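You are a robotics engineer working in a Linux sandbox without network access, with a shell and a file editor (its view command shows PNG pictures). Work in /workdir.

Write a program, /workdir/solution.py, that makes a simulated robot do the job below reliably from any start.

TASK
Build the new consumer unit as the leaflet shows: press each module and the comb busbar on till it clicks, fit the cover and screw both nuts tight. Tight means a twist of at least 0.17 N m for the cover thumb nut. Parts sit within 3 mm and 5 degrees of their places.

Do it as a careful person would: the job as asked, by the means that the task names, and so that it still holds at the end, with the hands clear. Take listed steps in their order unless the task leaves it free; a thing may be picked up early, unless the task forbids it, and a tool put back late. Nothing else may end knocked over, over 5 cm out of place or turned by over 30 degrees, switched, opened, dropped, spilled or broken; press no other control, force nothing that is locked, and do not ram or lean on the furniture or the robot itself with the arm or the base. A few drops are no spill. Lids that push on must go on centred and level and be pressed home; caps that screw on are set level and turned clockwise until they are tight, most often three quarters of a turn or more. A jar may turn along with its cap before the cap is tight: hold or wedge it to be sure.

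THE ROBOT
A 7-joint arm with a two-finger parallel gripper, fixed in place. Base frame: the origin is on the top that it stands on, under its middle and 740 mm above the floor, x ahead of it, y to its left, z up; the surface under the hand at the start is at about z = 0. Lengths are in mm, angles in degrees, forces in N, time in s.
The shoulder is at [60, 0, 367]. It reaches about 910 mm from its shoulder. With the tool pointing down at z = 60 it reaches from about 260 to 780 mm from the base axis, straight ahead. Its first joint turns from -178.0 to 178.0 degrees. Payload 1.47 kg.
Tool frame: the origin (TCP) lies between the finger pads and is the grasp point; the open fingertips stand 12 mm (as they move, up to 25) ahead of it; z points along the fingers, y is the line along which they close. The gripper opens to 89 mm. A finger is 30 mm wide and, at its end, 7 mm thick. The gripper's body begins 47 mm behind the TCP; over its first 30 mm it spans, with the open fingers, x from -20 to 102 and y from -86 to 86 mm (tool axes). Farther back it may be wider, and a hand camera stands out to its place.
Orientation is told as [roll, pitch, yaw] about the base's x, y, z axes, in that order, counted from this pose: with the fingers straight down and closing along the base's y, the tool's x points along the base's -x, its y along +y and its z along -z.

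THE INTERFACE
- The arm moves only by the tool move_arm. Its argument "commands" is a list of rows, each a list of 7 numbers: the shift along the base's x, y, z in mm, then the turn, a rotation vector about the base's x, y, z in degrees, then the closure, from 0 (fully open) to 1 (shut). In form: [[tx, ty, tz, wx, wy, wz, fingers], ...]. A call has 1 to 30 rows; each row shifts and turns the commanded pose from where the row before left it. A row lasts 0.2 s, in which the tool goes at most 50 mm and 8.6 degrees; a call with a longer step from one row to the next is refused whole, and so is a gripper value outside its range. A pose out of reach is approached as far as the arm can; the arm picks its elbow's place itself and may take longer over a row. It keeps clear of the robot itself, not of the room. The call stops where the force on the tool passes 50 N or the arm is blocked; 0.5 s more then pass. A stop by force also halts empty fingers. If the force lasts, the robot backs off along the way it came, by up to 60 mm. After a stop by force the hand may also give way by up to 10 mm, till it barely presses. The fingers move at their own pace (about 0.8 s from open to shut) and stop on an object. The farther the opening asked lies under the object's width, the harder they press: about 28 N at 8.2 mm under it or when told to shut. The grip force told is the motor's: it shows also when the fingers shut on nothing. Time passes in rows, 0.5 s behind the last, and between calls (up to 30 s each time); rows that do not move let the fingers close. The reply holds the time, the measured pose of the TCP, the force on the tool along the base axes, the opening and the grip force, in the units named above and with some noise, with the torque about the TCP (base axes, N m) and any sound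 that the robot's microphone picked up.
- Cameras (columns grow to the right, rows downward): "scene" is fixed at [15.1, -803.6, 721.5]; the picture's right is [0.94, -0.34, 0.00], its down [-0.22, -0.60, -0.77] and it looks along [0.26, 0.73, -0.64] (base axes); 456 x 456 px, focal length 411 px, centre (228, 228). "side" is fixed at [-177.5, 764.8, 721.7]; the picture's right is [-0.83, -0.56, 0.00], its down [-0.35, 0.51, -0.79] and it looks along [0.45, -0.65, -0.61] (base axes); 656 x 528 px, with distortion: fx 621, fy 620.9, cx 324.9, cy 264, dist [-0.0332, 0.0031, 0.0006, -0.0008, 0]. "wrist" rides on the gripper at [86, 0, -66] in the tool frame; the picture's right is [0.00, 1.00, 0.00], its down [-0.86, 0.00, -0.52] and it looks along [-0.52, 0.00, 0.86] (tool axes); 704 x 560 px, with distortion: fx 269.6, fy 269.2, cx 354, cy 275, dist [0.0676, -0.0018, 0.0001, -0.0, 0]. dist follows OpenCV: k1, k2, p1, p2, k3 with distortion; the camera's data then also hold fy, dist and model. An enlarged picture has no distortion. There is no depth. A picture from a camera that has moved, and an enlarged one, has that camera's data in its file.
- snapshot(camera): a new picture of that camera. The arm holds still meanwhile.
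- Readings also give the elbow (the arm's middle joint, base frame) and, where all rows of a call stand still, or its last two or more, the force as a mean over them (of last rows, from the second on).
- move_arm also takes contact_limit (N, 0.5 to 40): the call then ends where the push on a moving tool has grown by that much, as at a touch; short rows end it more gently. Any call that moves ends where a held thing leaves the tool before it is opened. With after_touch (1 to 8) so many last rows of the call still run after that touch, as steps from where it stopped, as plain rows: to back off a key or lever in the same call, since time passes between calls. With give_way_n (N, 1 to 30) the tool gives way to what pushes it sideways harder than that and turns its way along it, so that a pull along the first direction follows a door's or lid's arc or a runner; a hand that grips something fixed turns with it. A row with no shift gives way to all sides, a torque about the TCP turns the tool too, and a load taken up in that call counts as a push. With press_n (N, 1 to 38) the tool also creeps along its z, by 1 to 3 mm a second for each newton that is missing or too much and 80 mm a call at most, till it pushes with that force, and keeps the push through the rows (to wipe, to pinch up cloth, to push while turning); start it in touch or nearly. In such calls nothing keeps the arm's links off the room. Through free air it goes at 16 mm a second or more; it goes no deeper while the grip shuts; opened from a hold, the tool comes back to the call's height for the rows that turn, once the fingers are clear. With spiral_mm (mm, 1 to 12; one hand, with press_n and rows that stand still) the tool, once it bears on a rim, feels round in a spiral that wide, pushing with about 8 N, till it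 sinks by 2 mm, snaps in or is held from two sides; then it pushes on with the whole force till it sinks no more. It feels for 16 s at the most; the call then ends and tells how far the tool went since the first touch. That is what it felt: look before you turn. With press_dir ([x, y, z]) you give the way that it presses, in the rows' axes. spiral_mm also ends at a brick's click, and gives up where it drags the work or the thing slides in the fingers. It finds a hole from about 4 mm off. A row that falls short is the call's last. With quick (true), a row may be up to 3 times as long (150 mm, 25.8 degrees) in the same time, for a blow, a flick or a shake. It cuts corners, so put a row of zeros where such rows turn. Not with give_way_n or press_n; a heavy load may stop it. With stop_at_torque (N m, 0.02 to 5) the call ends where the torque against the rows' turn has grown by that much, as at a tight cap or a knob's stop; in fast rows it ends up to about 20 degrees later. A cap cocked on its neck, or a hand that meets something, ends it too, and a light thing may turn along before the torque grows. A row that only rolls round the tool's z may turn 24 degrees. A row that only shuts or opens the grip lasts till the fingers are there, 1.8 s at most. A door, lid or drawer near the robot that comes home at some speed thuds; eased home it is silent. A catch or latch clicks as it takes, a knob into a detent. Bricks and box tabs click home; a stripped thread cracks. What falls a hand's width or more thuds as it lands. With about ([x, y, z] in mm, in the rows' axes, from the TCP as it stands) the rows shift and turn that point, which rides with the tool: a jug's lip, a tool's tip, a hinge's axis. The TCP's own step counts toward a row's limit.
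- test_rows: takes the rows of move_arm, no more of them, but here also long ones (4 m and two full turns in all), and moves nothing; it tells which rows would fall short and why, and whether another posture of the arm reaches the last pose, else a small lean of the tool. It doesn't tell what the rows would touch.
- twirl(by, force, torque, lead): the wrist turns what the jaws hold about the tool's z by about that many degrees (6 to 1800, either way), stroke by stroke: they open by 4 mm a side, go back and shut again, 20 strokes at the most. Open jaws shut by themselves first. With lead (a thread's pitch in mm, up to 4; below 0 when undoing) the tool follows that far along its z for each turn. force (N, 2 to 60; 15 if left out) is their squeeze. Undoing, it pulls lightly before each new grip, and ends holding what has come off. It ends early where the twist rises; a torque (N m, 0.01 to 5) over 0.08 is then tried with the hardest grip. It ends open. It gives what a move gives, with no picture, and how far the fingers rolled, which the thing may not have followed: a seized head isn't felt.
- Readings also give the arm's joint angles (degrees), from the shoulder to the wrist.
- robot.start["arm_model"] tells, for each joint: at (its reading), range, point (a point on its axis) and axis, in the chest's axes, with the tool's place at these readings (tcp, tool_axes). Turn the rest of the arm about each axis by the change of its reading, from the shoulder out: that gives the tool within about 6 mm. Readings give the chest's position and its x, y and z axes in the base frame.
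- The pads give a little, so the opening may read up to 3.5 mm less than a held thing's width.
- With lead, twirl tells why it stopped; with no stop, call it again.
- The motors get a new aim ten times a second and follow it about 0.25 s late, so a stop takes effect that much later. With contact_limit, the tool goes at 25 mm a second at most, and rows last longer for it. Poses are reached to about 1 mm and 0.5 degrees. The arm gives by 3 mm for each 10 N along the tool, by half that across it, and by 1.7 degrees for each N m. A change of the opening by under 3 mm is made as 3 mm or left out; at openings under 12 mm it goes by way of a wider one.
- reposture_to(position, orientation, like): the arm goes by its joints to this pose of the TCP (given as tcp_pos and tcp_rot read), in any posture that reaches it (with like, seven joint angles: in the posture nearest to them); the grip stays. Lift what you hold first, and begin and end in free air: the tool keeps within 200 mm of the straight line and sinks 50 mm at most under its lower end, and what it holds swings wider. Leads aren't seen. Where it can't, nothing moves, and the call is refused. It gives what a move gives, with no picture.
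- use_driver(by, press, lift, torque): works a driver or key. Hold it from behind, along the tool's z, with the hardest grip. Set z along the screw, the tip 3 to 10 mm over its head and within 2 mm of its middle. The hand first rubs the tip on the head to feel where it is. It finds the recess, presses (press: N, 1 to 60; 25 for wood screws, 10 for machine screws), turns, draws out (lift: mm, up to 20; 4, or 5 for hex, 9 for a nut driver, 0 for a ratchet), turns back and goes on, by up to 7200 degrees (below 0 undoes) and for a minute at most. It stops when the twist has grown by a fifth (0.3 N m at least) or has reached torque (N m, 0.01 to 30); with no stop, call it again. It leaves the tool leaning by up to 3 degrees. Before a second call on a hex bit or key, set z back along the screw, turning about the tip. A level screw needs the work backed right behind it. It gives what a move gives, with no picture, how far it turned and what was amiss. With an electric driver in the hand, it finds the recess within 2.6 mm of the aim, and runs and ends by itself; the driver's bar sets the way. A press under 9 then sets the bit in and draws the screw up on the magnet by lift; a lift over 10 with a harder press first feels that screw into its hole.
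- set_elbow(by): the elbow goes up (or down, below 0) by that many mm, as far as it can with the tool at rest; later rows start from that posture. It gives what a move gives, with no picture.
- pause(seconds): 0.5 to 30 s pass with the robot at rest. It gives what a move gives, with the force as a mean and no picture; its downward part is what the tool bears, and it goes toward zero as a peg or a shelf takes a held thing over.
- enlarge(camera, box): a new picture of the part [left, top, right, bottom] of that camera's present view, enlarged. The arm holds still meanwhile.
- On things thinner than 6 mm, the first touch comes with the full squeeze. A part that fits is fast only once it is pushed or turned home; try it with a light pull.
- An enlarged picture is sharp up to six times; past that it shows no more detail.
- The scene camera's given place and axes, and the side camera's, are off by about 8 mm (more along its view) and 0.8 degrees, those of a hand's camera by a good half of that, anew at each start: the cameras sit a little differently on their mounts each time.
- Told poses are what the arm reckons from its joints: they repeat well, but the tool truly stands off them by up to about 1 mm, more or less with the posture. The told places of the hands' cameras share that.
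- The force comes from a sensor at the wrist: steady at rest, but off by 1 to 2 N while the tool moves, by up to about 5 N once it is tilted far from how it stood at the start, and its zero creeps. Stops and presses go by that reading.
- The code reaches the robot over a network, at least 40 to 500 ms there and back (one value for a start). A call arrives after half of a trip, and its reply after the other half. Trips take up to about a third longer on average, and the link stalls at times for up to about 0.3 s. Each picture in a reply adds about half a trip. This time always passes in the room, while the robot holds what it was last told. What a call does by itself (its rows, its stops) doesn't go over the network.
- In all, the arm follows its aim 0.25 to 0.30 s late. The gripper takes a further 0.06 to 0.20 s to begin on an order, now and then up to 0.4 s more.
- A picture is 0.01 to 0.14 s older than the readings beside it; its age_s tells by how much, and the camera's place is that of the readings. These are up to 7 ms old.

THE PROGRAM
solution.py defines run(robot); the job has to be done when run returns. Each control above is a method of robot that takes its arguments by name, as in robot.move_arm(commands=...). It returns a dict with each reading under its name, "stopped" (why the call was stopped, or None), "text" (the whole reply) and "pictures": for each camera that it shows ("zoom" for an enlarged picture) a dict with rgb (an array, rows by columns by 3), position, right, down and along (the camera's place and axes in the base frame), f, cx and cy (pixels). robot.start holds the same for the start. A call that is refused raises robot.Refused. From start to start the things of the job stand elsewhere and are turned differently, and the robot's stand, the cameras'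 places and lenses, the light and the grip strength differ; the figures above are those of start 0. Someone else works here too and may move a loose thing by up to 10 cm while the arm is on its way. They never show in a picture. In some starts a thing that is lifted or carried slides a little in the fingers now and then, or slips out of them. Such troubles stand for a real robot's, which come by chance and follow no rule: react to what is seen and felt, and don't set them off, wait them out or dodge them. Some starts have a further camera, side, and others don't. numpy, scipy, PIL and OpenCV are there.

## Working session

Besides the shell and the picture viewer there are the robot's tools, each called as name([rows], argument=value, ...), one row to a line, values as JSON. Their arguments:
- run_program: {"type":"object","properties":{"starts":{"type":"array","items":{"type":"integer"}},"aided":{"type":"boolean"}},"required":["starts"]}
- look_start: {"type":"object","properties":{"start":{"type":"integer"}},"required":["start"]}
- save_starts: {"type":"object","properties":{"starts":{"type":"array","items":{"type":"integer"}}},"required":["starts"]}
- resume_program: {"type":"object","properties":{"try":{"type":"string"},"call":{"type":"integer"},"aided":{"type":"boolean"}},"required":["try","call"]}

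Start 0 reads:
time_s: 0.0
tcp_pos: [456.6, -76.8, 327.1]
tcp_rot: [0.0, 0.0, 0.2]
force: [0.0, 0.0, 0.0]
torque: [0.0, 0.0, 0.0]
finger_gap: 88.7
grip_force: 0.1
joint angles: [-99.5, -53.7, 67.5, 126.0, 48.4, 84.3, 129.1]
elbow: [145.2, 213.1, 557.0]
chest position: [-0.1, 0.0, 367.0]
chest axes: [[1.0, 0.0004, 0.0], [-0.0004, 1.0, 0.0], [0.0, 0.0, 1.0]]
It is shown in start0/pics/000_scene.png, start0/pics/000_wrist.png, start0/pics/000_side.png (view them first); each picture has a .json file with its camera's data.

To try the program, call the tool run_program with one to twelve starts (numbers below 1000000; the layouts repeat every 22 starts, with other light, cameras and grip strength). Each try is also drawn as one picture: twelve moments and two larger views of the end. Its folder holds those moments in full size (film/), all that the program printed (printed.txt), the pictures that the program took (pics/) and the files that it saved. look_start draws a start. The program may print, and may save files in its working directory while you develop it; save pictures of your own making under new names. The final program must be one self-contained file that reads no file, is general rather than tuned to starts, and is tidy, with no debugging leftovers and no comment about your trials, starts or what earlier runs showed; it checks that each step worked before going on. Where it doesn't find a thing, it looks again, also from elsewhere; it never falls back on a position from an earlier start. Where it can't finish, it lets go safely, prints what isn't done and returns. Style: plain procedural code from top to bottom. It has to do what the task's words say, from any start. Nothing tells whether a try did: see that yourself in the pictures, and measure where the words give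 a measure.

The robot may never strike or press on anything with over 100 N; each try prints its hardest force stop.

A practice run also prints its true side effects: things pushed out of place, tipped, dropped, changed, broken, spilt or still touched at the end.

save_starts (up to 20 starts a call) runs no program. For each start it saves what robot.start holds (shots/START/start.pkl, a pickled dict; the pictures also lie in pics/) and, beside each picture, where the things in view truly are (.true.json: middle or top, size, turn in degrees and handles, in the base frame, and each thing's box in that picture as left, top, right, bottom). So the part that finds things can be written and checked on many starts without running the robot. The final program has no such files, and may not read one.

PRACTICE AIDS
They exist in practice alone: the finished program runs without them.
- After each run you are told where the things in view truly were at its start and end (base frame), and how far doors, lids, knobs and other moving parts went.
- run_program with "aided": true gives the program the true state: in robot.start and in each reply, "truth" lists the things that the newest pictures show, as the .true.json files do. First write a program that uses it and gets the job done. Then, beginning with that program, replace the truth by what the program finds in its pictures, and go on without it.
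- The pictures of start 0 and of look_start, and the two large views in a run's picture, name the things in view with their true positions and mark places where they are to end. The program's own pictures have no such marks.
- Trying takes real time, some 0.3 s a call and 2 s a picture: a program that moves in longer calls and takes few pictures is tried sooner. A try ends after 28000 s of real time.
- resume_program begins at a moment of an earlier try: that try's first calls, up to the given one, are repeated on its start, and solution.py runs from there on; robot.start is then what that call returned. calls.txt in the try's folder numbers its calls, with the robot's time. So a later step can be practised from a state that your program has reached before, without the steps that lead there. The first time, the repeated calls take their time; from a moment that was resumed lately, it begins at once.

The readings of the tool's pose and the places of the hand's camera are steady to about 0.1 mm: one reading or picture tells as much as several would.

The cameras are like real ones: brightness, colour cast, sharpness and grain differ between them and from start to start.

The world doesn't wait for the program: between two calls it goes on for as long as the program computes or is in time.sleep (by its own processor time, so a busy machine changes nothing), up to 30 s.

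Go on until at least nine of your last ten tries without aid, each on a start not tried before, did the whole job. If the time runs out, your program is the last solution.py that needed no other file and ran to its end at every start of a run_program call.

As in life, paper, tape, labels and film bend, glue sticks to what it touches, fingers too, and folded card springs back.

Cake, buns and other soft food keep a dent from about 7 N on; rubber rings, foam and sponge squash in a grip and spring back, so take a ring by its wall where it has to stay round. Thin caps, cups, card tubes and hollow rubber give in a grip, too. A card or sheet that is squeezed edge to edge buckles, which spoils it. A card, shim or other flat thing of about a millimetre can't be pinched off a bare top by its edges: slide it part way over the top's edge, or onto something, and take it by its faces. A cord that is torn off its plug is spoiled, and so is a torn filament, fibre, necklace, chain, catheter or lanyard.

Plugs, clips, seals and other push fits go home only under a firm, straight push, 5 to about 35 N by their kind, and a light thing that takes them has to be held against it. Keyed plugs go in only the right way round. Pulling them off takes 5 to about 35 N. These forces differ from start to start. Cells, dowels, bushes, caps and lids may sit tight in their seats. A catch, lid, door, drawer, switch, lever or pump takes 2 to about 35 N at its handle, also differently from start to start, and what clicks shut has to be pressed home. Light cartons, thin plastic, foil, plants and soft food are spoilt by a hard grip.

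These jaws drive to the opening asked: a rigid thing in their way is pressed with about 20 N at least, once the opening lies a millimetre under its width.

```bash
cd /workdir; ls -laR . | head -50; cat start0/pics/*.json
```

```text
.:
total 16
drwxr-xr-x  4 agent agent 4096 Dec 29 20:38 .
drwxr-xr-x 22 root  root  4096 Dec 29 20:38 ..
drwxr-xr-x  2 agent agent 4096 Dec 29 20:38 pics
drwxr-xr-x  3 agent agent 4096 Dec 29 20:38 start0

./pics:
total 8
drwxr-xr-x 2 agent agent 4096 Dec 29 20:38 .
drwxr-xr-x 4 agent agent 4096 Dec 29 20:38 ..

./start0:
total 12
drwxr-xr-x 3 agent agent 4096 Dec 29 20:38 .
drwxr-xr-x 4 agent agent 4096 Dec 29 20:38 ..
drwxr-xr-x 2 agent agent 4096 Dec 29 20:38 pics

./start0/pics:
total 1332
drwxr-xr-x 2 agent agent   4096 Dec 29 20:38 .
drwxr-xr-x 3 agent agent   4096 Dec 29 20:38 ..
-rw-r--r-- 1 agent agent    195 Jan  1  1970 000_scene.json
-rw-r--r-- 1 agent agent 353383 Jan  1  1970 000_scene.png
-rw-r--r-- 1 agent agent    275 Jan  1  1970 000_side.json
-rw-r--r-- 1 agent agent 522784 Jan  1  1970 000_side.png
-rw-r--r-- 1 agent agent    268 Jan  1  1970 000_wrist.json
-rw-r--r-- 1 agent agent 458841 Jan  1  1970 000_wrist.png
{"position": [15.1, -803.6, 721.5], "right": [0.9413, -0.3376, 0.0], "down": [-0.2152, -0.6001, -0.7704], "along": [0.2601, 0.7252, -0.6375], "f": 410.8, "cx": 228.0, "cy": 228.0, "age_s": 0.028}{"position": [-177.5, 764.8, 721.7], "right": [-0.8258, -0.564, 0.0], "down": [-0.3459, 0.5066, -0.7898], "along": [0.4454, -0.6522, -0.6134], "f": 621.0, "cx": 324.9, "cy": 264.0, "fy": 620.9, "dist": [-0.0332, 0.0031, 0.0006, -0.0008, 0], "model": "radial", "age_s": 0.034}{"position": [369.7, -77.8, 394.4], "right": [-0.0042, 1.0, 0.0002], "down": [0.8561, 0.0034, 0.5168], "along": [0.5168, 0.0023, -0.8561], "f": 269.6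, "cx": 354.0, "cy": 275.0, "fy": 269.2, "dist": [0.0676, -0.0018, 0.0001, -0.0, 0], "model": "radial", "age_s": 0.034}
```

View /workdir/start0/pics/000_scene.png

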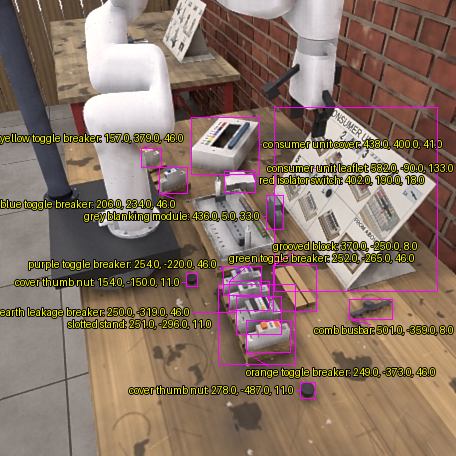

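View /workdir/start0/pics/000_wrist.png

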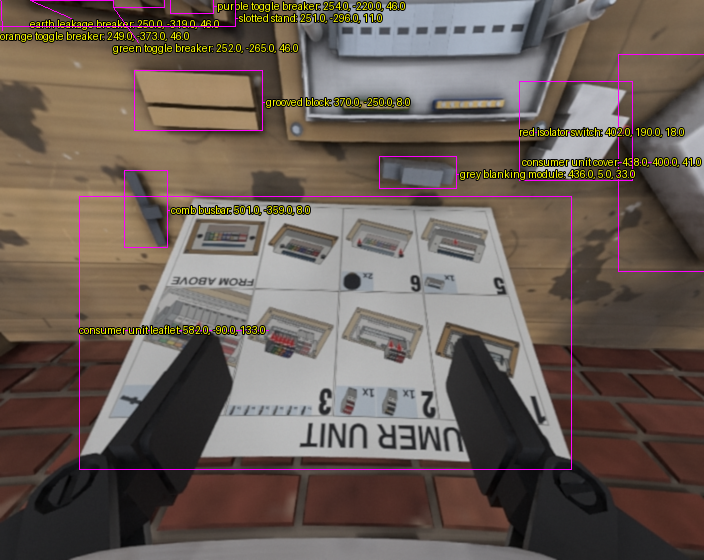

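View /workdir/start0/pics/000_side.png

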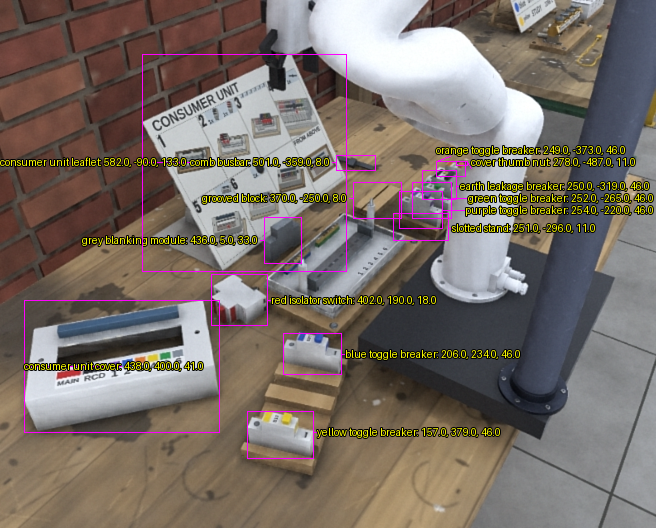

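save_starts(starts=[0,1,2,3,4,5,6,7,8,9,10,11,12,13,14,15,16,17,18,19])

```text
shots/0: start.pkl, pics/000_scene.true.json, pics/000_wrist.true.json, pics/000_side.true.json
shots/1: start.pkl, pics/000_scene.true.json, pics/000_wrist.true.json, pics/000_side.true.json
shots/2: start.pkl, pics/000_scene.true.json, pics/000_wrist.true.json, pics/000_side.true.json
shots/3: start.pkl, pics/000_scene.true.json, pics/000_wrist.true.json, pics/000_side.true.json
shots/4: start.pkl, pics/000_scene.true.json, pics/000_wrist.true.json, pics/000_side.true.json
shots/5: start.pkl, pics/000_scene.true.json, pics/000_wrist.true.json, pics/000_side.true.json
shots/6: start.pkl, pics/000_scene.true.json, pics/000_wrist.true.json, pics/000_side.true.json
shots/7: start.pkl, pics/000_scene.true.json, pics/000_wrist.true.json, pics/000_side.true.json
shots/8: start.pkl, pics/000_scene.true.json, pics/000_wrist.true.json, pics/000_side.true.json
shots/9: start.pkl, pics/000_scene.true.json, pics/000_wrist.true.json, pics/000_side.true.json
shots/10: start.pkl, pics/000_scene.true.json, pics/000_wrist.true.json, pics/000_side.true.json
shots/11: start.pkl, pics/000_scene.true.json, pics/000_wrist.true.json, pics/000_side.true.json
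shots/12: start.pkl, pics/000_scene.true.json, pics/000_wrist.true.json, pics/000_side.true.json
shots/13: start.pkl, pics/000_scene.true.json, pics/000_wrist.true.json, pics/000_side.true.json
shots/14: start.pkl, pics/000_scene.true.json, pics/000_wrist.true.json, pics/000_side.true.json
shots/15: start.pkl, pics/000_scene.true.json, pics/000_wrist.true.json, pics/000_side.true.json
shots/16: start.pkl, pics/000_scene.true.json, pics/000_wrist.true.json, pics/000_side.true.json
shots/17: start.pkl, pics/000_scene.true.json, pics/000_wrist.true.json, pics/000_side.true.json
shots/18: start.pkl, pics/000_scene.true.json, pics/000_wrist.true.json, pics/000_side.true.json
shots/19: start.pkl, pics/000_scene.true.json, pics/000_wrist.true.json, pics/000_side.true.json
```

```bash
cd /workdir; nproc; free -g; python3 -V; python3 -c "import cv2,scipy,numpy;print(cv2.__version__,scipy.__version__,numpy.__version__)"; pip list 2>/dev/null
```

```text
2
               total        used        free      shared  buff/cache   available
Mem:               3           0           3           0           0           3
Swap:              0           0           0
Python 3.13.15
4.12.0 1.16.1 2.3.5
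```

save_starts(starts=[20,21,22,23,24,25,26,27,28,29,30,31,32,33,34,35,36,37,38,39])

```text
shots/20: start.pkl, pics/000_scene.true.json, pics/000_wrist.true.json, pics/000_side.true.json
shots/21: start.pkl, pics/000_scene.true.json, pics/000_wrist.true.json, pics/000_side.true.json
shots/22: start.pkl, pics/000_scene.true.json, pics/000_wrist.true.json, pics/000_side.true.json
shots/23: start.pkl, pics/000_scene.true.json, pics/000_wrist.true.json, pics/000_side.true.json
shots/24: start.pkl, pics/000_scene.true.json, pics/000_wrist.true.json, pics/000_side.true.json
shots/25: start.pkl, pics/000_scene.true.json, pics/000_wrist.true.json, pics/000_side.true.json
shots/26: start.pkl, pics/000_scene.true.json, pics/000_wrist.true.json, pics/000_side.true.json
shots/27: start.pkl, pics/000_scene.true.json, pics/000_wrist.true.json, pics/000_side.true.json
shots/28: start.pkl, pics/000_scene.true.json, pics/000_wrist.true.json, pics/000_side.true.json
shots/29: start.pkl, pics/000_scene.true.json, pics/000_wrist.true.json, pics/000_side.true.json
shots/30: start.pkl, pics/000_scene.true.json, pics/000_wrist.true.json, pics/000_side.true.json
shots/31: start.pkl, pics/000_scene.true.json, pics/000_wrist.true.json, pics/000_side.true.json
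shots/32: start.pkl, pics/000_scene.true.json, pics/000_wrist.true.json, pics/000_side.true.json
shots/33: start.pkl, pics/000_scene.true.json, pics/000_wrist.true.json, pics/000_side.true.json
shots/34: start.pkl, pics/000_scene.true.json, pics/000_wrist.true.json, pics/000_side.true.json
shots/35: start.pkl, pics/000_scene.true.json, pics/000_wrist.true.json, pics/000_side.true.json
shots/36: start.pkl, pics/000_scene.true.json, pics/000_wrist.true.json, pics/000_side.true.json
shots/37: start.pkl, pics/000_scene.true.json, pics/000_wrist.true.json, pics/000_side.true.json
shots/38: start.pkl, pics/000_scene.true.json, pics/000_wrist.true.json, pics/000_side.true.json
shots/39: start.pkl, pics/000_scene.true.json, pics/000_wrist.true.json, pics/000_side.true.json
```

```bash
cd /workdir; ls -R shots/0; cat shots/0/pics/000_scene.true.json; echo; python3 -c "
import pickle
s=pickle.load(open('shots/0/start.pkl','rb'))
for k,v in s.items():
    if k=='pictures':
        for c,p in v.items(): print(c,{a:(b if a!='rgb' else b.shape) for a,b in p.items()})
    else: print(k,v)
"; python3 -c "import pkgutil;print([m.name for m in pkgutil.iter_modules() if 'site-packages' in str(m.module_finder)])"
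```

```text
shots/0:
pics
start.pkl

shots/0/pics:
000_scene.json
000_scene.png
000_scene.true.json
000_side.json
000_side.png
000_side.true.json
000_wrist.json
000_wrist.png
000_wrist.true.json
{"time_s": 0.0, "things": [{"name": "consumer unit cover", "centre": [438.0, 400.0, 41.0], "size": [260.0, 148.0, 83.0], "yaw": -131.0, "tilt": 0, "foot_top_z": [0.0, 83.0], "box": [191, 117, 259, 174]}, {"name": "red isolator switch", "centre": [402.0, 190.0, 18.0], "size": [36.0, 86.0, 75.0], "yaw": -21.0, "tilt": 90, "foot_top_z": [0.0, 36.0], "box": [224, 171, 255, 192]}, {"name": "earth leakage breaker", "centre": [250.0, -319.0, 46.0], "size": [36.0, 86.0, 75.0], "yaw": -92.0, "tilt": 0, "foot_top_z": [8.0, 83.0], "box": [236, 296, 281, 334]}, {"name": "purple toggle breaker", "centre": [254.0, -220.0, 46.0], "size": [18.0, 86.0, 75.0], "yaw": -92.0, "tilt": 0, "foot_top_z": [8.0, 83.0], "box": [223, 266, 261, 295]}, {"name": "blue toggle breaker", "centre": [206.0, 234.0, 46.0], "size": [18.0, 86.0, 75.0], "yaw": -71.0, "tilt": 0, "foot_top_z": [8.0, 83.0], "box": [159, 167, 187, 193]}, {"name": "orange toggle breaker", "centre": [249.0, -373.0, 46.0], "size": [18.0, 86.0, 75.0], "yaw": -92.0, "tilt": 0, "foot_top_z": [8.0, 83.0], "box": [246, 320, 290, 352]}, {"name": "yellow toggle breaker", "centre": [157.0, 379.0, 46.0], "size": [18.0, 86.0, 75.0], "yaw": -71.0, "tilt": 0, "foot_top_z": [8.0, 83.0], "box": [141, 148, 161, 167]}, {"name": "green toggle breaker", "centre": [252.0, -265.0, 46.0], "size": [18.0, 86.0, 75.0], "yaw": -92.0, "tilt": 0, "foot_top_z": [8.0, 83.0], "box": [229, 281, 269, 310]}, {"name": "grey blanking module", "centre": [436.0, 5.0, 33.0], "size": [18.0, 86.0, 66.0], "yaw": 175.0, "tilt": 0, "foot_top_z": [0.0, 66.0], "box": [266, 195, 283, 229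]}, {"name": "comb busbar", "centre": [501.0, -359.0, 8.0], "size": [106.0, 22.0, 23.0], "yaw": -179.0, "tilt": 28, "foot_top_z": [-7.0, 23.0], "box": [349, 299, 392, 319]}, {"name": "cover thumb nut", "centre": [278.0, -487.0, 11.0], "size": [25.0, 25.0, 21.0], "yaw": -137.0, "tilt": 0, "foot_top_z": [0.0, 21.0], "box": [300, 382, 315, 398]}, {"name": "cover thumb nut", "centre": [154.0, -150.0, 11.0], "size": [25.0, 25.0, 21.0], "yaw": 132.0, "tilt": 0, "foot_top_z": [0.0, 21.0], "box": [186, 273, 197, 286]}, {"name": "consumer unit leaflet", "centre": [582.0, -90.0, 133.0], "size": [420.0, 193.0, 265.0], "yaw": -91.0, "tilt": 0, "foot_top_z": [0.0, 265.0], "box": [274, 107, 437, 291]}, {"name": "grooved block", "centre": [370.0, -250.0, 8.0], "size": [120.0, 50.0, 16.0], "yaw": -90.0, "tilt": 0, "foot_top_z": [0.0, 16.0], "box": [273, 265, 316, 311]}, {"name": "slotted stand", "centre": [251.0, -296.0, 11.0], "size": [198.0, 100.0, 22.0], "yaw": -92.0, "tilt": 0, "foot_top_z": [0.0, 22.0], "box": [218, 284, 295, 364]}]}
stopped None
text time_s: 0.0
tcp_pos: [456.6, -76.8, 327.1]
tcp_rot: [0.0, 0.0, 0.2]
force: [0.0, 0.0, 0.0]
torque: [0.0, 0.0, 0.0]
finger_gap: 88.7
grip_force: 0.1
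joint angles: [-99.5, -53.7, 67.5, 126.0, 48.4, 84.3, 129.1]
elbow: [145.2, 213.1, 557.0]
chest position: [-0.1, 0.0, 367.0]
chest axes: [[1.0, 0.0004, 0.0], [-0.0004, 1.0, 0.0], [0.0, 0.0, 1.0]]
time_s 0.0
tcp_pos [456.6, -76.8, 327.1]
tcp_rot [0.0, 0.0, 0.2]
force [0.0, 0.0, 0.0]
torque [0.0, 0.0, 0.0]
finger_gap 88.7
grip_force 0.1
joint angles [-99.5, -53.7, 67.5, 126.0, 48.4, 84.3, 129.1]
elbow [145.2, 213.1, 557.0]
chest position [-0.1, 0.0, 367.0]
chest axes [[1.0, 0.0004, 0.0], [-0.0004, 1.0, 0.0], [0.0, 0.0, 1.0]]
scene {'position': array([  15.1, -803.6,  721.5]), 'right': array([ 0.9413, -0.3376,  0.    ]), 'down': array([-0.2152, -0.6001, -0.7704]), 'along': array([ 0.2601,  0.7252, -0.6375]), 'f': 410.8, 'cx': 228.0, 'cy': 228.0, 'age_s': 0.028, 'rgb': (456, 456, 3)}
wrist {'position': array([369.7, -77.8, 394.4]), 'right': array([-4.2e-03,  1.0e+00,  2.0e-04]), 'down': array([0.8561, 0.0034, 0.5168]), 'along': array([ 0.5168,  0.0023, -0.8561]), 'f': 269.6, 'cx': 354.0, 'cy': 275.0, 'fy': 269.2, 'dist': array([ 0.0676, -0.0018,  0.0001, -0.    ,  0.    ]), 'model': 'radial', 'age_s': 0.034, 'rgb': (560, 704, 3)}
side {'position': array([-177.5,  764.8,  721.7]), 'right': array([-0.8258, -0.564 ,  0.    ]), 'down': array([-0.3459,  0.5066, -0.7898]), 'along': array([ 0.4454, -0.6522, -0.6134]), 'f': 621.0, 'cx': 324.9, 'cy': 264.0, 'fy': 620.9, 'dist': array([-0.0332,  0.0031,  0.0006, -0.0008,  0.    ]), 'model': 'radial', 'age_s': 0.034, 'rgb': (528, 656, 3)}
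arm_model {'at': [-99.5, -53.66, 67.53, 125.96, 48.43, 84.35, 129.09], 'range': [[-175.0, 175.0], [-116.0, 118.0], [-175.0, 175.0], [-3.0, 181.0], [-175.0, 175.0], [-95.0, 178.0], [-175.0, 175.0]], 'point': [[60.0, 0.0, 0.0], [60.0, 0.0, 0.0], [99.0, 232.8, 173.6], [144.8, 213.1, 189.8], [408.5, -18.2, 207.2], [408.5, -18.2, 207.2], [456.6, -77.0, 110.2]], 'axis': [[0.0, 0.0, 1.0], [0.9863, -0.1651, 0.0], [0.133, 0.7945, 0.5925], [0.4673, 0.477, -0.7444], [0.6294, -0.7708, -0.0987], [0.7746, 0.6325, 0.0001], [-0.0001, 0.0002, -1.0]], 'slides': [False, False, False, False, False, False, False], 'tcp': [456.6, -77.0, -39.6], 'tool_axes': [[-1.0, -0.0025, 0.0001], [-0.0025, 1.0, 0.0002], [-0.0001, 0.0002, -1.0]]}
['OpenGL', 'PIL', 'absl', 'etils', 'fsspec', 'glfw', 'importlib_resources', 'mujoco', 'numpy', 'scipy', 'typing_extensions', 'zipp']
```

```bash
cd /workdir; python3 -c "
import json,glob,pickle
for s in range(0,24):
    d={}
    for f in sorted(glob.glob(f'shots/{s}/pics/*.true.json')):
        for t in json.load(open(f))['things']:
            d[(t['name'],tuple(t['centre']))]=t
    st=pickle.load(open(f'shots/{s}/start.pkl','rb'))
    print('---',s,st['tcp_pos'],st['tcp_rot'],st['chest position'],list(st['pictures']))
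    for k in sorted(d):
        t=d[k]; print('  ',t['name'][:24],[int(x) for x in t['centre']],[int(x) for x in t['size']],int(t['yaw']),t['tilt'],{a:b for a,b in t.items() if a not in ('name','centre','size','yaw','tilt','foot_top_z','box')} or '')
" > truth.txt; head -130 truth.txt
```

```text
--- 0 [456.6, -76.8, 327.1] [0.0, 0.0, 0.2] [-0.1, 0.0, 367.0] ['scene', 'wrist', 'side']
   blue toggle breaker [206, 234, 46] [18, 86, 75] -71 0 
   comb busbar [501, -359, 8] [106, 22, 23] -179 28 
   consumer unit cover [438, 400, 41] [260, 148, 83] -131 0 
   consumer unit leaflet [582, -90, 133] [420, 193, 265] -91 0 
   cover thumb nut [154, -150, 11] [25, 25, 21] 132 0 
   cover thumb nut [278, -487, 11] [25, 25, 21] -137 0 
   earth leakage breaker [250, -319, 46] [36, 86, 75] -92 0 
   green toggle breaker [252, -265, 46] [18, 86, 75] -92 0 
   grey blanking module [436, 5, 33] [18, 86, 66] 175 0 
   grooved block [370, -250, 8] [120, 50, 16] -90 0 
   orange toggle breaker [249, -373, 46] [18, 86, 75] -92 0 
   purple toggle breaker [254, -220, 46] [18, 86, 75] -92 0 
   red isolator switch [402, 190, 18] [36, 86, 75] -21 90 
   slotted stand [251, -296, 11] [198, 100, 22] -92 0 
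   yellow toggle breaker [157, 379, 46] [18, 86, 75] -71 0 
--- 1 [403.4, 198.5, 309.3] [0.0, 0.0, 0.1] [0.1, 0.1, 366.9] ['scene', 'wrist', 'side']
   blue toggle breaker [250, 50, 46] [18, 86, 75] -90 0 
   comb busbar [448, -362, 8] [106, 22, 23] 79 28 
   consumer unit cover [428, 164, 41] [260, 148, 83] -80 0 
   cover thumb nut [395, -588, 11] [25, 25, 21] 16 0 
   cover thumb nut [412, -518, 11] [25, 25, 21] -122 0 
   earth leakage breaker [159, -507, 18] [36, 86, 75] -100 90 
   green toggle breaker [247, -408, 46] [18, 86, 75] -88 0 
   grey blanking module [250, 95, 41] [18, 86, 66] -90 0 
   orange toggle breaker [250, -516, 46] [18, 86, 75] -88 0 
   purple toggle breaker [246, -363, 46] [18, 86, 75] -88 0 
   red isolator switch [203, 321, 18] [36, 86, 75] 22 90 
   slotted stand [250, 126, 11] [198, 100, 22] -90 0 
   yellow toggle breaker [249, 203, 46] [18, 86, 75] -90 0 
--- 2 [386.4, 366.9, 291.8] [0.0, 0.1, 0.0] [-0.1, 0.1, 367.1] ['scene', 'wrist', 'side']
   blue toggle breaker [210, 194, 46] [18, 86, 75] -101 0 
   comb busbar [415, -334, 8] [106, 22, 23] -115 28 
   consumer unit cover [498, 343, 41] [260, 148, 83] 69 0 
   cover thumb nut [150, -267, 11] [25, 25, 21] -14 0 
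   cover thumb nut [397, -437, 11] [25, 25, 21] -170 0 
   earth leakage breaker [131, -510, 18] [36, 86, 75] 55 90 
   green toggle breaker [264, -305, 46] [18, 86, 75] -87 0 
   grey blanking module [335, 374, 9] [18, 86, 66] 2 90 
   orange toggle breaker [270, -413, 46] [18, 86, 75] -87 0 
   purple toggle breaker [262, -261, 46] [18, 86, 75] -87 0 
   red isolator switch [229, 291, 46] [36, 86, 75] -101 0 
   slotted stand [225, 269, 11] [198, 100, 22] -101 0 
   yellow toggle breaker [240, 344, 46] [18, 86, 75] -101 0 
--- 3 [446.7, 121.1, 288.7] [0.0, 0.0, 0.1] [-0.2, 0.1, 366.9] ['scene', 'wrist', 'side']
   blue toggle breaker [220, 299, 46] [18, 86, 75] -85 0 
   comb busbar [409, -110, 8] [106, 22, 23] -91 28 
   consumer unit cover [517, 390, 41] [260, 148, 83] 16 0 
   consumer unit leaflet [547, -12, 133] [420, 193, 265] -88 0 
   cover thumb nut [423, -320, 11] [25, 25, 21] 42 0 
   cover thumb nut [441, -263, 11] [25, 25, 21] 7 0 
   earth leakage breaker [269, -208, 46] [36, 86, 75] -88 0 
   green toggle breaker [267, -154, 46] [18, 86, 75] -88 0 
   grey blanking module [217, 344, 41] [18, 86, 66] -85 0 
   grooved block [369, -150, 8] [120, 50, 16] -89 0 
   orange toggle breaker [271, -262, 46] [18, 86, 75] -88 0 
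   purple toggle breaker [266, -109, 46] [18, 86, 75] -88 0 
   red isolator switch [233, 584, 18] [36, 86, 75] -84 90 
   slotted stand [214, 375, 11] [198, 100, 22] -85 0 
   yellow toggle breaker [207, 451, 46] [18, 86, 75] -85 0 
--- 4 [428.7, 318.0, 322.7] [-0.1, 0.0, 0.1] [-0.1, -0.1, 367.1] ['scene', 'wrist', 'side']
   blue toggle breaker [221, 179, 46] [18, 86, 75] -76 0 
   comb busbar [447, -282, 8] [106, 22, 23] -67 28 
   consumer unit cover [369, 310, 41] [260, 148, 83] -90 0 
   cover thumb nut [193, -485, 11] [25, 25, 21] 0 0 
   cover thumb nut [399, -485, 11] [25, 25, 21] -73 0 
   earth leakage breaker [478, -431, 18] [36, 86, 75] 63 90 
   green toggle breaker [205, -295, 46] [18, 86, 75] -123 0 
   grey blanking module [210, 223, 41] [18, 86, 66] -76 0 
   orange toggle breaker [147, -386, 46] [18, 86, 75] -123 0 
   purple toggle breaker [230, -257, 46] [18, 86, 75] -123 0 
   red isolator switch [197, 276, 46] [36, 86, 75] -76 0 
   slotted stand [203, 254, 11] [198, 100, 22] -76 0 
   yellow toggle breaker [185, 328, 46] [18, 86, 75] -76 0 
--- 5 [456.6, -76.1, 292.0] [0.0, 0.0, 0.1] [-0.1, -0.0, 366.8] ['scene', 'wrist', 'side']
   blue toggle breaker [242, 6, 46] [18, 86, 75] -111 0 
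   comb busbar [225, -432, 8] [106, 22, 23] 48 28 
   consumer unit cover [505, -140, 41] [260, 148, 83] 137 0 
   cover thumb nut [-142, -472, 11] [25, 25, 21] 135 0 
   cover thumb nut [-116, -298, 11] [25, 25, 21] -173 0 
   earth leakage breaker [2, -570, 18] [36, 86, 75] 31 90 
   green toggle breaker [-3, -356, 46] [18, 86, 75] -135 0 
   grey blanking module [358, -280, 9] [18, 86, 66] 134 90 
   orange toggle breaker [-79, -432, 46] [18, 86, 75] -135 0 
   purple toggle breaker [29, -324, 46] [18, 86, 75] -135 0 
   red isolator switch [542, 100, 18] [36, 86, 75] -51 90 
   slotted stand [269, 77, 11] [198, 100, 22] -111 0 
   yellow toggle breaker [296, 149, 46] [18, 86, 75] -111 0 
--- 6 [345.2, -266.8, 373.8] [0.1, 0.1, 0.0] [0.1, 0.2, 367.0] ['scene', 'wrist', 'side']
   blue toggle breaker [229, -3, 46] [18, 86, 75] -90 0 
   comb busbar [291, -743, 8] [106, 22, 23] 2 28 
   consumer unit cover [488, 214, 41] [260, 148, 83] 126 0 
   consumer unit leaflet [599, -351, 133] [420, 193, 265] -86 0 
   cover thumb nut [443, -542, 11] [25, 25, 21] -71 0 
   cover thumb nut [447, -657, 11] [25, 25, 21] -158 0 
   earth leakage breaker [213, -653, 18] [36, 86, 75] 11 90 
   green toggle breaker [125, -364, 46] [18, 86, 75] -86 0 
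   grey blanking module [251, 251, 9] [18, 86, 66] 83 90 
   grooved block [370, -450, 8] [120, 50, 16] -90 0 
   orange toggle breaker [133, -472, 46] [18, 86, 75] -86 0 
   purple toggle breaker [122, -320, 46] [18, 86, 75] -86 0 
   red isolator switch [228, 96, 46] [36, 86, 75] -90 0 
   slotted stand [127, -396, 11] [198, 100, 22] -86 0 
   yellow toggle breaker [228, 150, 46] [18, 86, 75] -90 0 
--- 7 [252.6, -254.3, 347.7] [-0.1, 0.1, -0.1] [-0.2, -0.1, 367.0] ['scene', 'wrist', 'side']
   blue toggle breaker [250, 59, 46] [18, 86, 75] -90 0 
   comb busbar [261, -372, 8] [106, 22, 23] 126 28 
   consumer unit cover [496, 180, 41] [260, 148, 83] -77 0 
   consumer unit leaflet [570, -315, 133] [420, 193, 265] -87 0 
   cover thumb nut [159, -558, 11] [25, 25, 21] 117 0 
   cover thumb nut [282, -611, 11] [25, 25, 21] 86 0 
   earth leakage breaker [33, -395, 18] [36, 86, 75] -116 90 
   green toggle breaker [124, -359, 46] [18, 86, 75] -80 0 
   grey blanking module [250, 104, 41] [18, 86, 66] -90 0 
   grooved block [370, -400, 8] [120, 50, 16] -90 0 
   orange toggle breaker [143, -465, 46] [18, 86, 75] -80 0 
   purple toggle breaker [116, -314, 46] [18, 86, 75] -80 0 
   red isolator switch [184, 301, 18] [36, 86, 75] 62 90 
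   slotted stand [129, -390, 11] [198, 100, 22] -80 0 
   yellow toggle breaker [250, 212, 46] [18, 86, 75] -90 0 
--- 8 [378.7, -330.8, 335.3] [0.0, 0.0, 0.0] [0.0, -0.1, 366.9] ['scene', 'wrist', 'side']
   blue toggle breaker [291, 58, 46] [18, 86, 75] -162 0 
   comb busbar [92, -471, 19] [106, 22, 23] -128 0 
   consumer unit cover [592, -108, 41] [260, 148, 83] -135 0 
   consumer unit leaflet [326, -503, 133] [420, 193, 265] -141 0 
   cover thumb nut [290, -333, 11] [25, 25, 21] -54 0 
   earth leakage breaker [-31, -598, 18] [36, 86, 75] -111 90 
   green toggle breaker [21, -363, 46] [18, 86, 75] -133 0 
   grey blanking module [334, 71, 41] [18, 86, 66] -162 0 
   orange toggle breaker [-53, -442, 46] [18, 86, 75] -133 0 
```

```bash
cd /workdir; mkdir -p v; python3 -c "
import cv2,numpy as np
for k,rng in enumerate([range(0,12),range(12,24)]):
    ims=[cv2.imread(f'shots/{s}/pics/000_scene.png') for s in rng]
    print([i.shape for i in ims])
    ims=[cv2.resize(i,(456,456)) for i in ims]
    for s,i in zip(rng,ims): cv2.putText(i,str(s),(5,25),0,0.8,(0,255,255),2)
    cv2.imwrite(f'v/scene{k}.png',np.vstack([np.hstack(ims[r*4:r*4+4]) for r in range(3)]))
"
```

```text
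[(456, 456, 3), (456, 456, 3), (456, 456, 3), (456, 456, 3), (456, 456, 3), (456, 456, 3), (456, 456, 3), (456, 456, 3), (456, 456, 3), (456, 456, 3), (456, 456, 3), (456, 456, 3)]
[(456, 456, 3), (456, 456, 3), (456, 456, 3), (456, 456, 3), (456, 456, 3), (456, 456, 3), (456, 456, 3), (456, 456, 3), (456, 456, 3), (456, 456, 3), (456, 456, 3), (456, 456, 3)]
```

View /workdir/v/scene0.png

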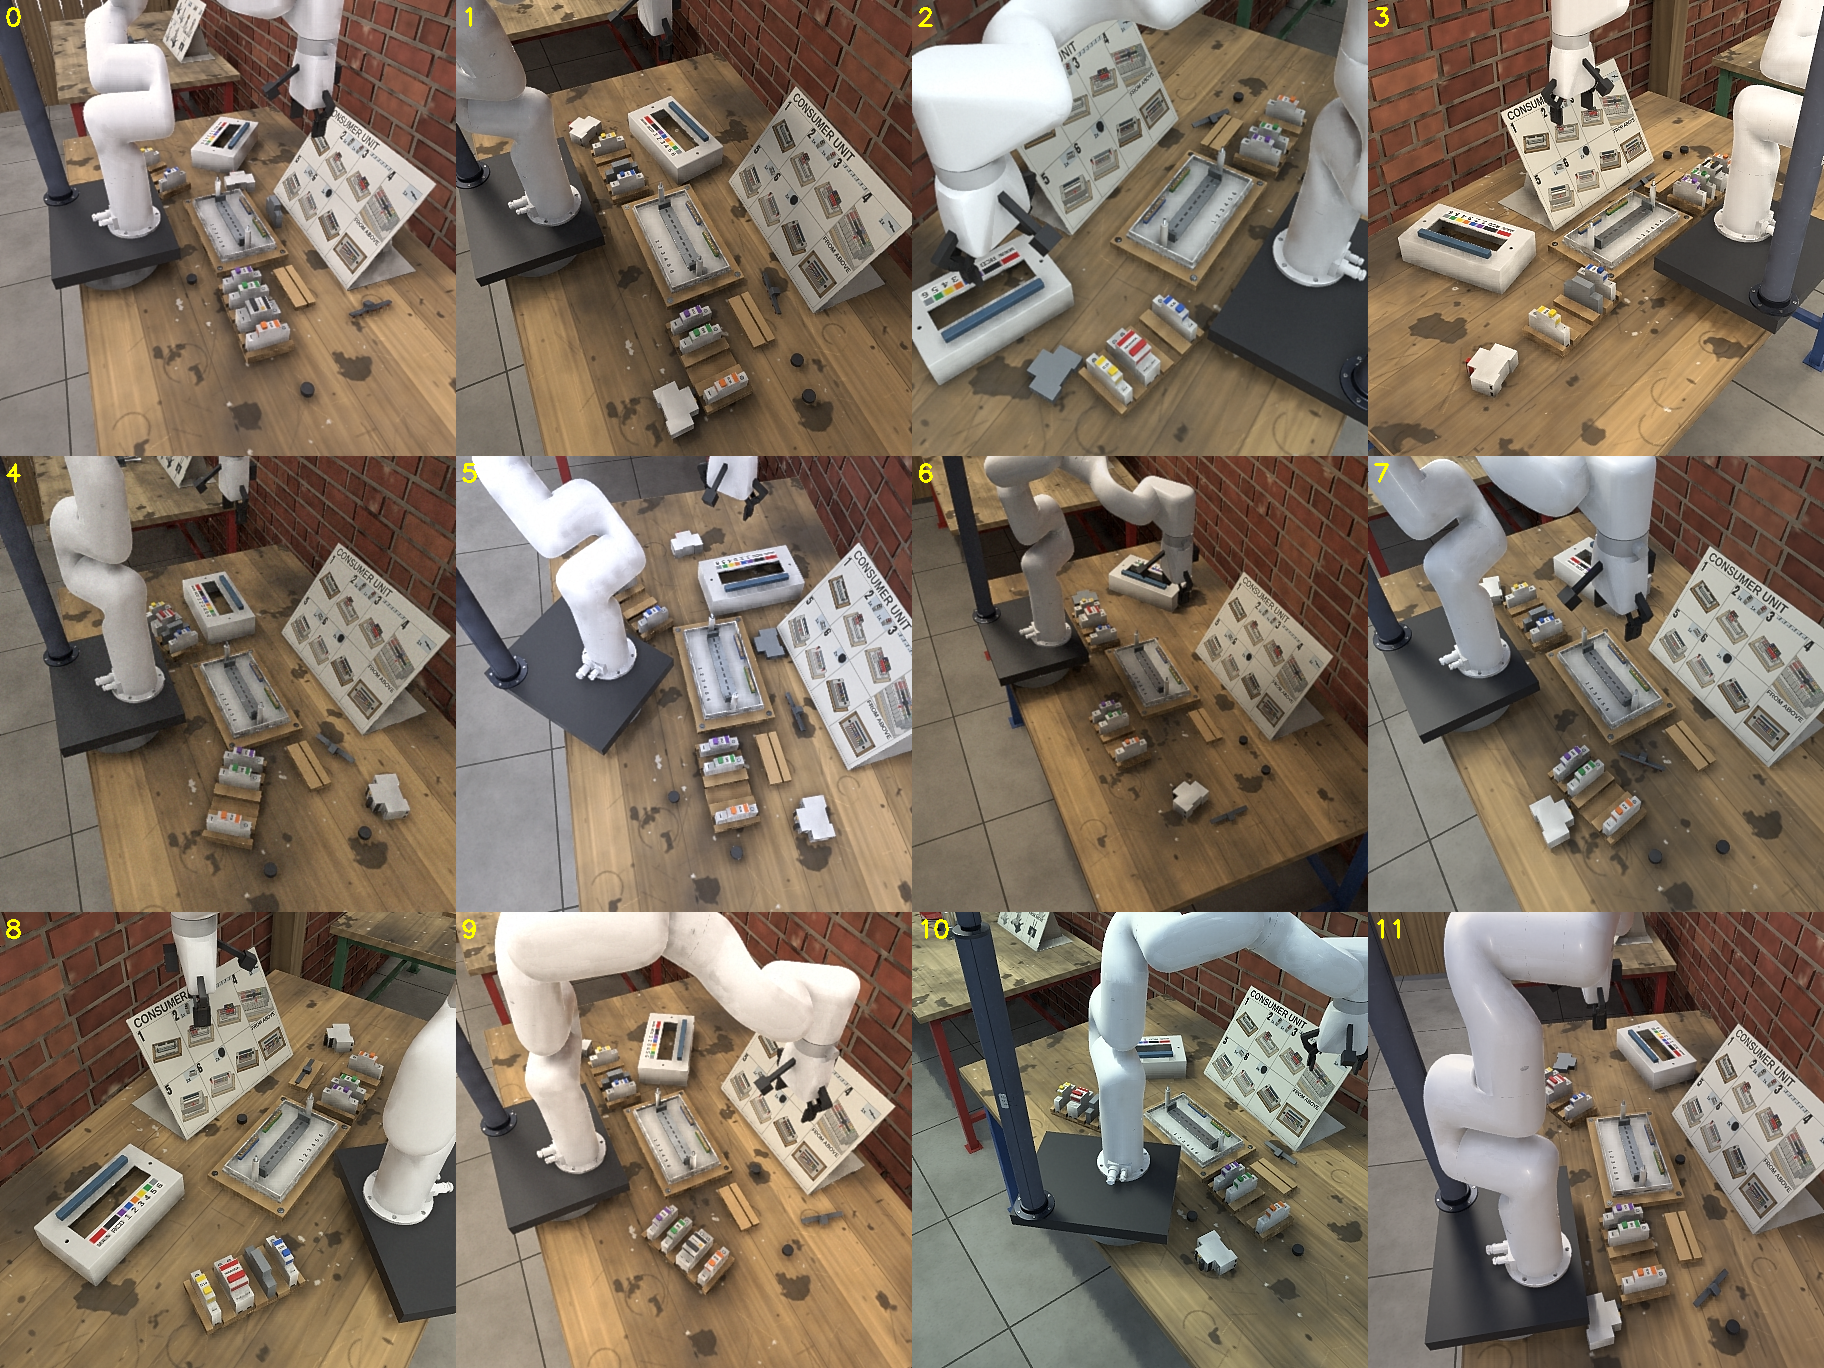

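View /workdir/v/scene1.png

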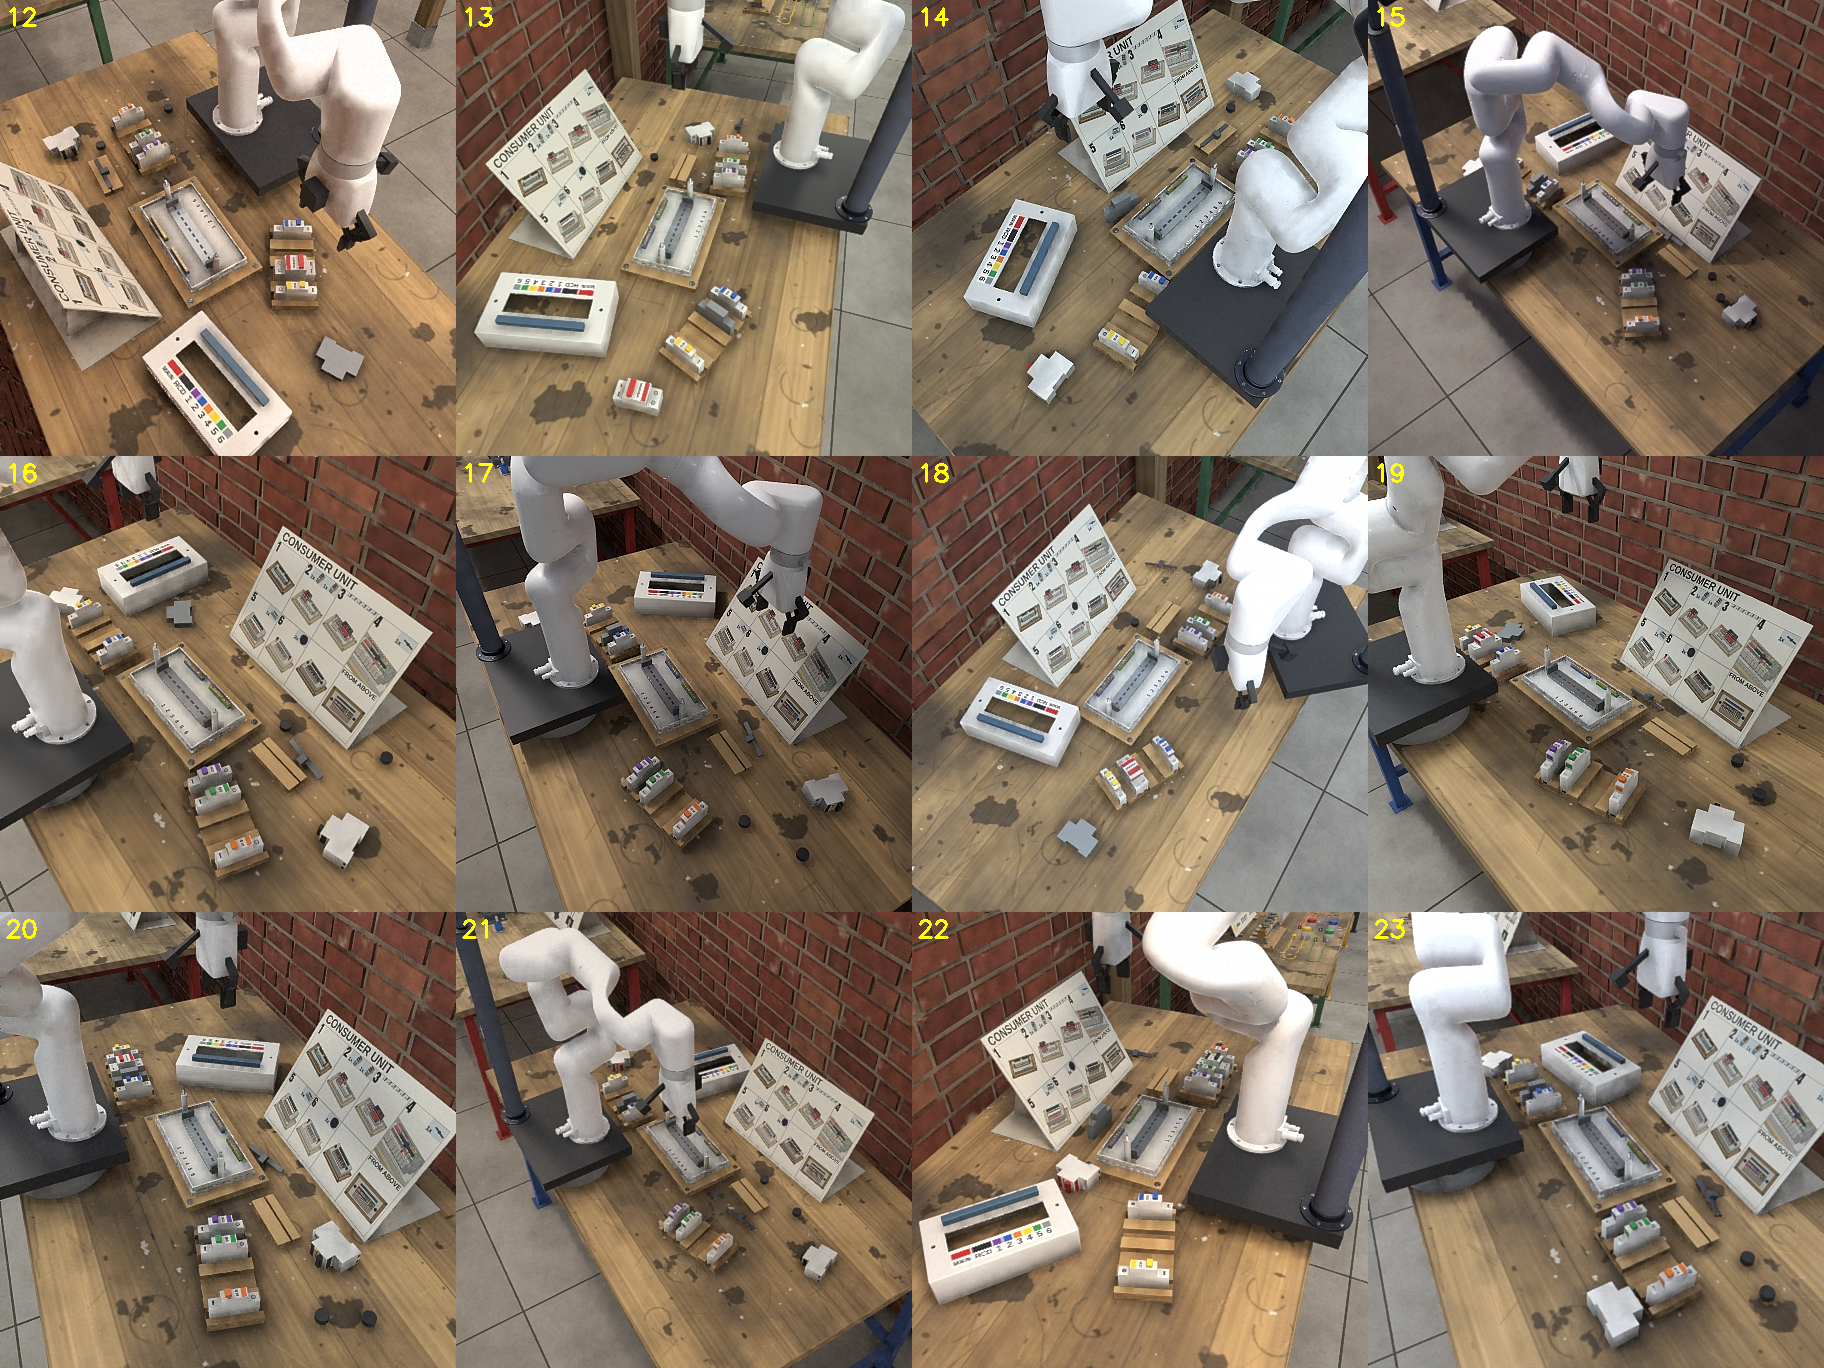

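```bash
cd /workdir; cat > solution.py <<'E'
import numpy as np, pickle
from scipy.spatial.transform import Rotation as Rot
R0=np.diag([-1.,1,-1])
def run(robot):
    st=robot.start
    p=np.array(st['tcp_pos']); R=Rot.from_euler('xyz',st['tcp_rot'],degrees=True)
    def go(P,E,g=0):
        nonlocal p,R
        Rn=Rot.from_euler('xyz',E,degrees=True)
        d=np.array(P,float)-p; w=(Rn*R.inv()).as_rotvec(degrees=True)
        n=int(max(np.linalg.norm(d)/45,np.linalg.norm(w)/8))+1
        r=robot.move_arm(commands=[[*(d/n),*(w/n),g]]*n)
        p=np.array(P,float);R=Rn
        print(r['text']); print(list(r['pictures']))
        return r
    out=[]
    r=robot.enlarge(camera='side',box=[140,50,360,270]); print(r['text']); out.append(r)
    go([420,-90,330],[0,-15,0])
    r=robot.snapshot(camera='wrist'); out.append(r); print(r['text'])
    for x0 in (60,200,340,480):
        for y0 in (60,200):
            r=robot.enlarge(camera='wrist',box=[x0,y0,x0+170,y0+170]); out.append(r)
    print({k:v for k,v in r['pictures']['zoom'].items() if k!='rgb'}, r['pictures']['zoom']['rgb'].shape)
    pickle.dump(out,open('o.pkl','wb'))
E
```

```text
(no output)
```

run_program(starts=[0])

```text
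start 0: the program ran to its end; ended at 7 s after 11 calls; force stops 0; side effects: none; picture: runs/003_start0/film.png
truly, at the start (base frame, mm): consumer unit cover middle [438.0, 400.0, 41.0], turned -131.0 degrees; red isolator switch middle [402.0, 190.0, 18.0], turned -21.0 degrees; earth leakage breaker middle [250.0, -319.0, 46.0], turned -92.0 degrees; purple toggle breaker middle [254.0, -220.0, 46.0], turned -92.0 degrees; blue toggle breaker middle [206.0, 234.0, 46.0], turned -71.0 degrees; orange toggle breaker middle [249.0, -373.0, 46.0], turned -92.0 degrees; yellow toggle breaker middle [157.0, 379.0, 46.0], turned -71.0 degrees; green toggle breaker middle [252.0, -265.0, 46.0], turned -92.0 degrees; grey blanking module middle [436.0, 5.0, 33.0], turned 175.0 degrees; comb busbar middle [501.0, -359.0, 8.0], turned -179.0 degrees; cover thumb nut middle [278.0, -487.0, 11.0], turned -137.0 degrees; cover thumb nut middle [154.0, -150.0, 11.0], turned 132.0 degrees; consumer unit leaflet middle [582.0, -90.0, 133.0], turned -91.0 degrees; grooved block middle [370.0, -250.0, 8.0], turned -90.0 degrees; slotted stand middle [251.0, -296.0, 11.0], turned -92.0 degrees
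truly, at the end (base frame, mm): consumer unit cover middle [438.0, 400.0, 41.0], turned -131.0 degrees; red isolator switch middle [402.0, 190.0, 18.0], turned -21.0 degrees; earth leakage breaker middle [250.0, -319.0, 46.0], turned -92.0 degrees; purple toggle breaker middle [254.0, -220.0, 46.0], turned -92.0 degrees; blue toggle breaker middle [206.0, 234.0, 46.0], turned -71.0 degrees; orange toggle breaker middle [249.0, -373.0, 46.0], turned -92.0 degrees; yellow toggle breaker middle [157.0, 379.0, 46.0], turned -71.0 degrees; green toggle breaker middle [252.0, -265.0, 46.0], turned -92.0 degrees; grey blanking module middle [436.0, 5.0, 33.0], turned 175.0 degrees; comb busbar middle [501.0, -359.0, 8.0], turned -179.0 degrees; cover thumb nut middle [278.0, -487.0, 11.0], turned -137.0 degrees; cover thumb nut middle [154.0, -150.0, 11.0], turned 132.0 degrees; consumer unit leaflet middle [582.0, -90.0, 133.0], turned -91.0 degrees; grooved block middle [370.0, -250.0, 8.0], turned -90.0 degrees; slotted stand middle [251.0, -296.0, 11.0], turned -92.0 degrees
2.38 times; it has an f, cx and cy of its own
time_s: 1.8
tcp_pos: [419.7, -90.6, 330.8]
tcp_rot: [-0.1, -15.4, 0.1]
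force: [0.0, -0.2, 0.0]
torque: [0.02, 0.01, 0.01]
finger_gap: 88.7
grip_force: 0.1
joint angles: [-86.1, -59.6, 53.9, 144.1, 57.9, 75.6, 119.9]
elbow: [86.0, 239.0, 542.1]
joints allow a turn about the tool's z of: [60.0, -360.0]
chest position: [-0.1, 0.0, 367.0]
chest axes: [[1.0, 0.0, 0.0], [0.0, 1.0, 0.0], [0.0, 0.0, 1.0]]
[]
taken
{'position': array([318.5, -90.5, 372.2]), 'right': array([-7.0e-04,  1.0e+00, -1.7e-03]), 'down': array([0.6909, 0.0016, 0.723 ]), 'along': array([ 7.230e-01, -7.000e-04, -6.909e-01]), 'f': 910.5, 'cx': -323.6, 'cy': 248.8, 'age_s': 0.042} (563, 704, 3)
```

```bash
cd /workdir; ls -R runs/003_start0; cat runs/003_start0/calls.txt; python3 -c "
import cv2,numpy as np,glob
fs=sorted(glob.glob('runs/003_start0/pics/*zoom.png'))
print(fs)
"
```

```text
runs/003_start0:
calls.txt
film
film.png
o.pkl
pics
printed.txt
solution.py

runs/003_start0/film:
00_0s.png
01_0s.png
02_0s.png
03_5s.png
04_5s.png
05_5s.png
06_5s.png
07_5s.png
08_5s.png
09_7s.png
10_7s.png
11_7s.png

runs/003_start0/pics:
000_scene.json
000_scene.png
000_side.json
000_side.png
000_wrist.json
000_wrist.png
001_zoom.json
001_zoom.png
003_wrist.json
003_wrist.png
004_zoom.json
004_zoom.png
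005_zoom.json
005_zoom.png
006_zoom.json
006_zoom.png
007_zoom.json
007_zoom.png
008_zoom.json
008_zoom.png
010_zoom.json
010_zoom.png
011_zoom.json
011_zoom.png
012_zoom.json
012_zoom.png
1 0.2 s enlarge
2 1.8 s move_arm
3 2.2 s snapshot
4 2.8 s enlarge
5 3.4 s enlarge
6 3.9 s enlarge
7 4.5 s enlarge
8 5.1 s enlarge
9 5.7 s enlarge
10 6.3 s enlarge
11 6.9 s enlarge
['runs/003_start0/pics/001_zoom.png', 'runs/003_start0/pics/004_zoom.png', 'runs/003_start0/pics/005_zoom.png', 'runs/003_start0/pics/006_zoom.png', 'runs/003_start0/pics/007_zoom.png', 'runs/003_start0/pics/008_zoom.png', 'runs/003_start0/pics/010_zoom.png', 'runs/003_start0/pics/011_zoom.png', 'runs/003_start0/pics/012_zoom.png']
```

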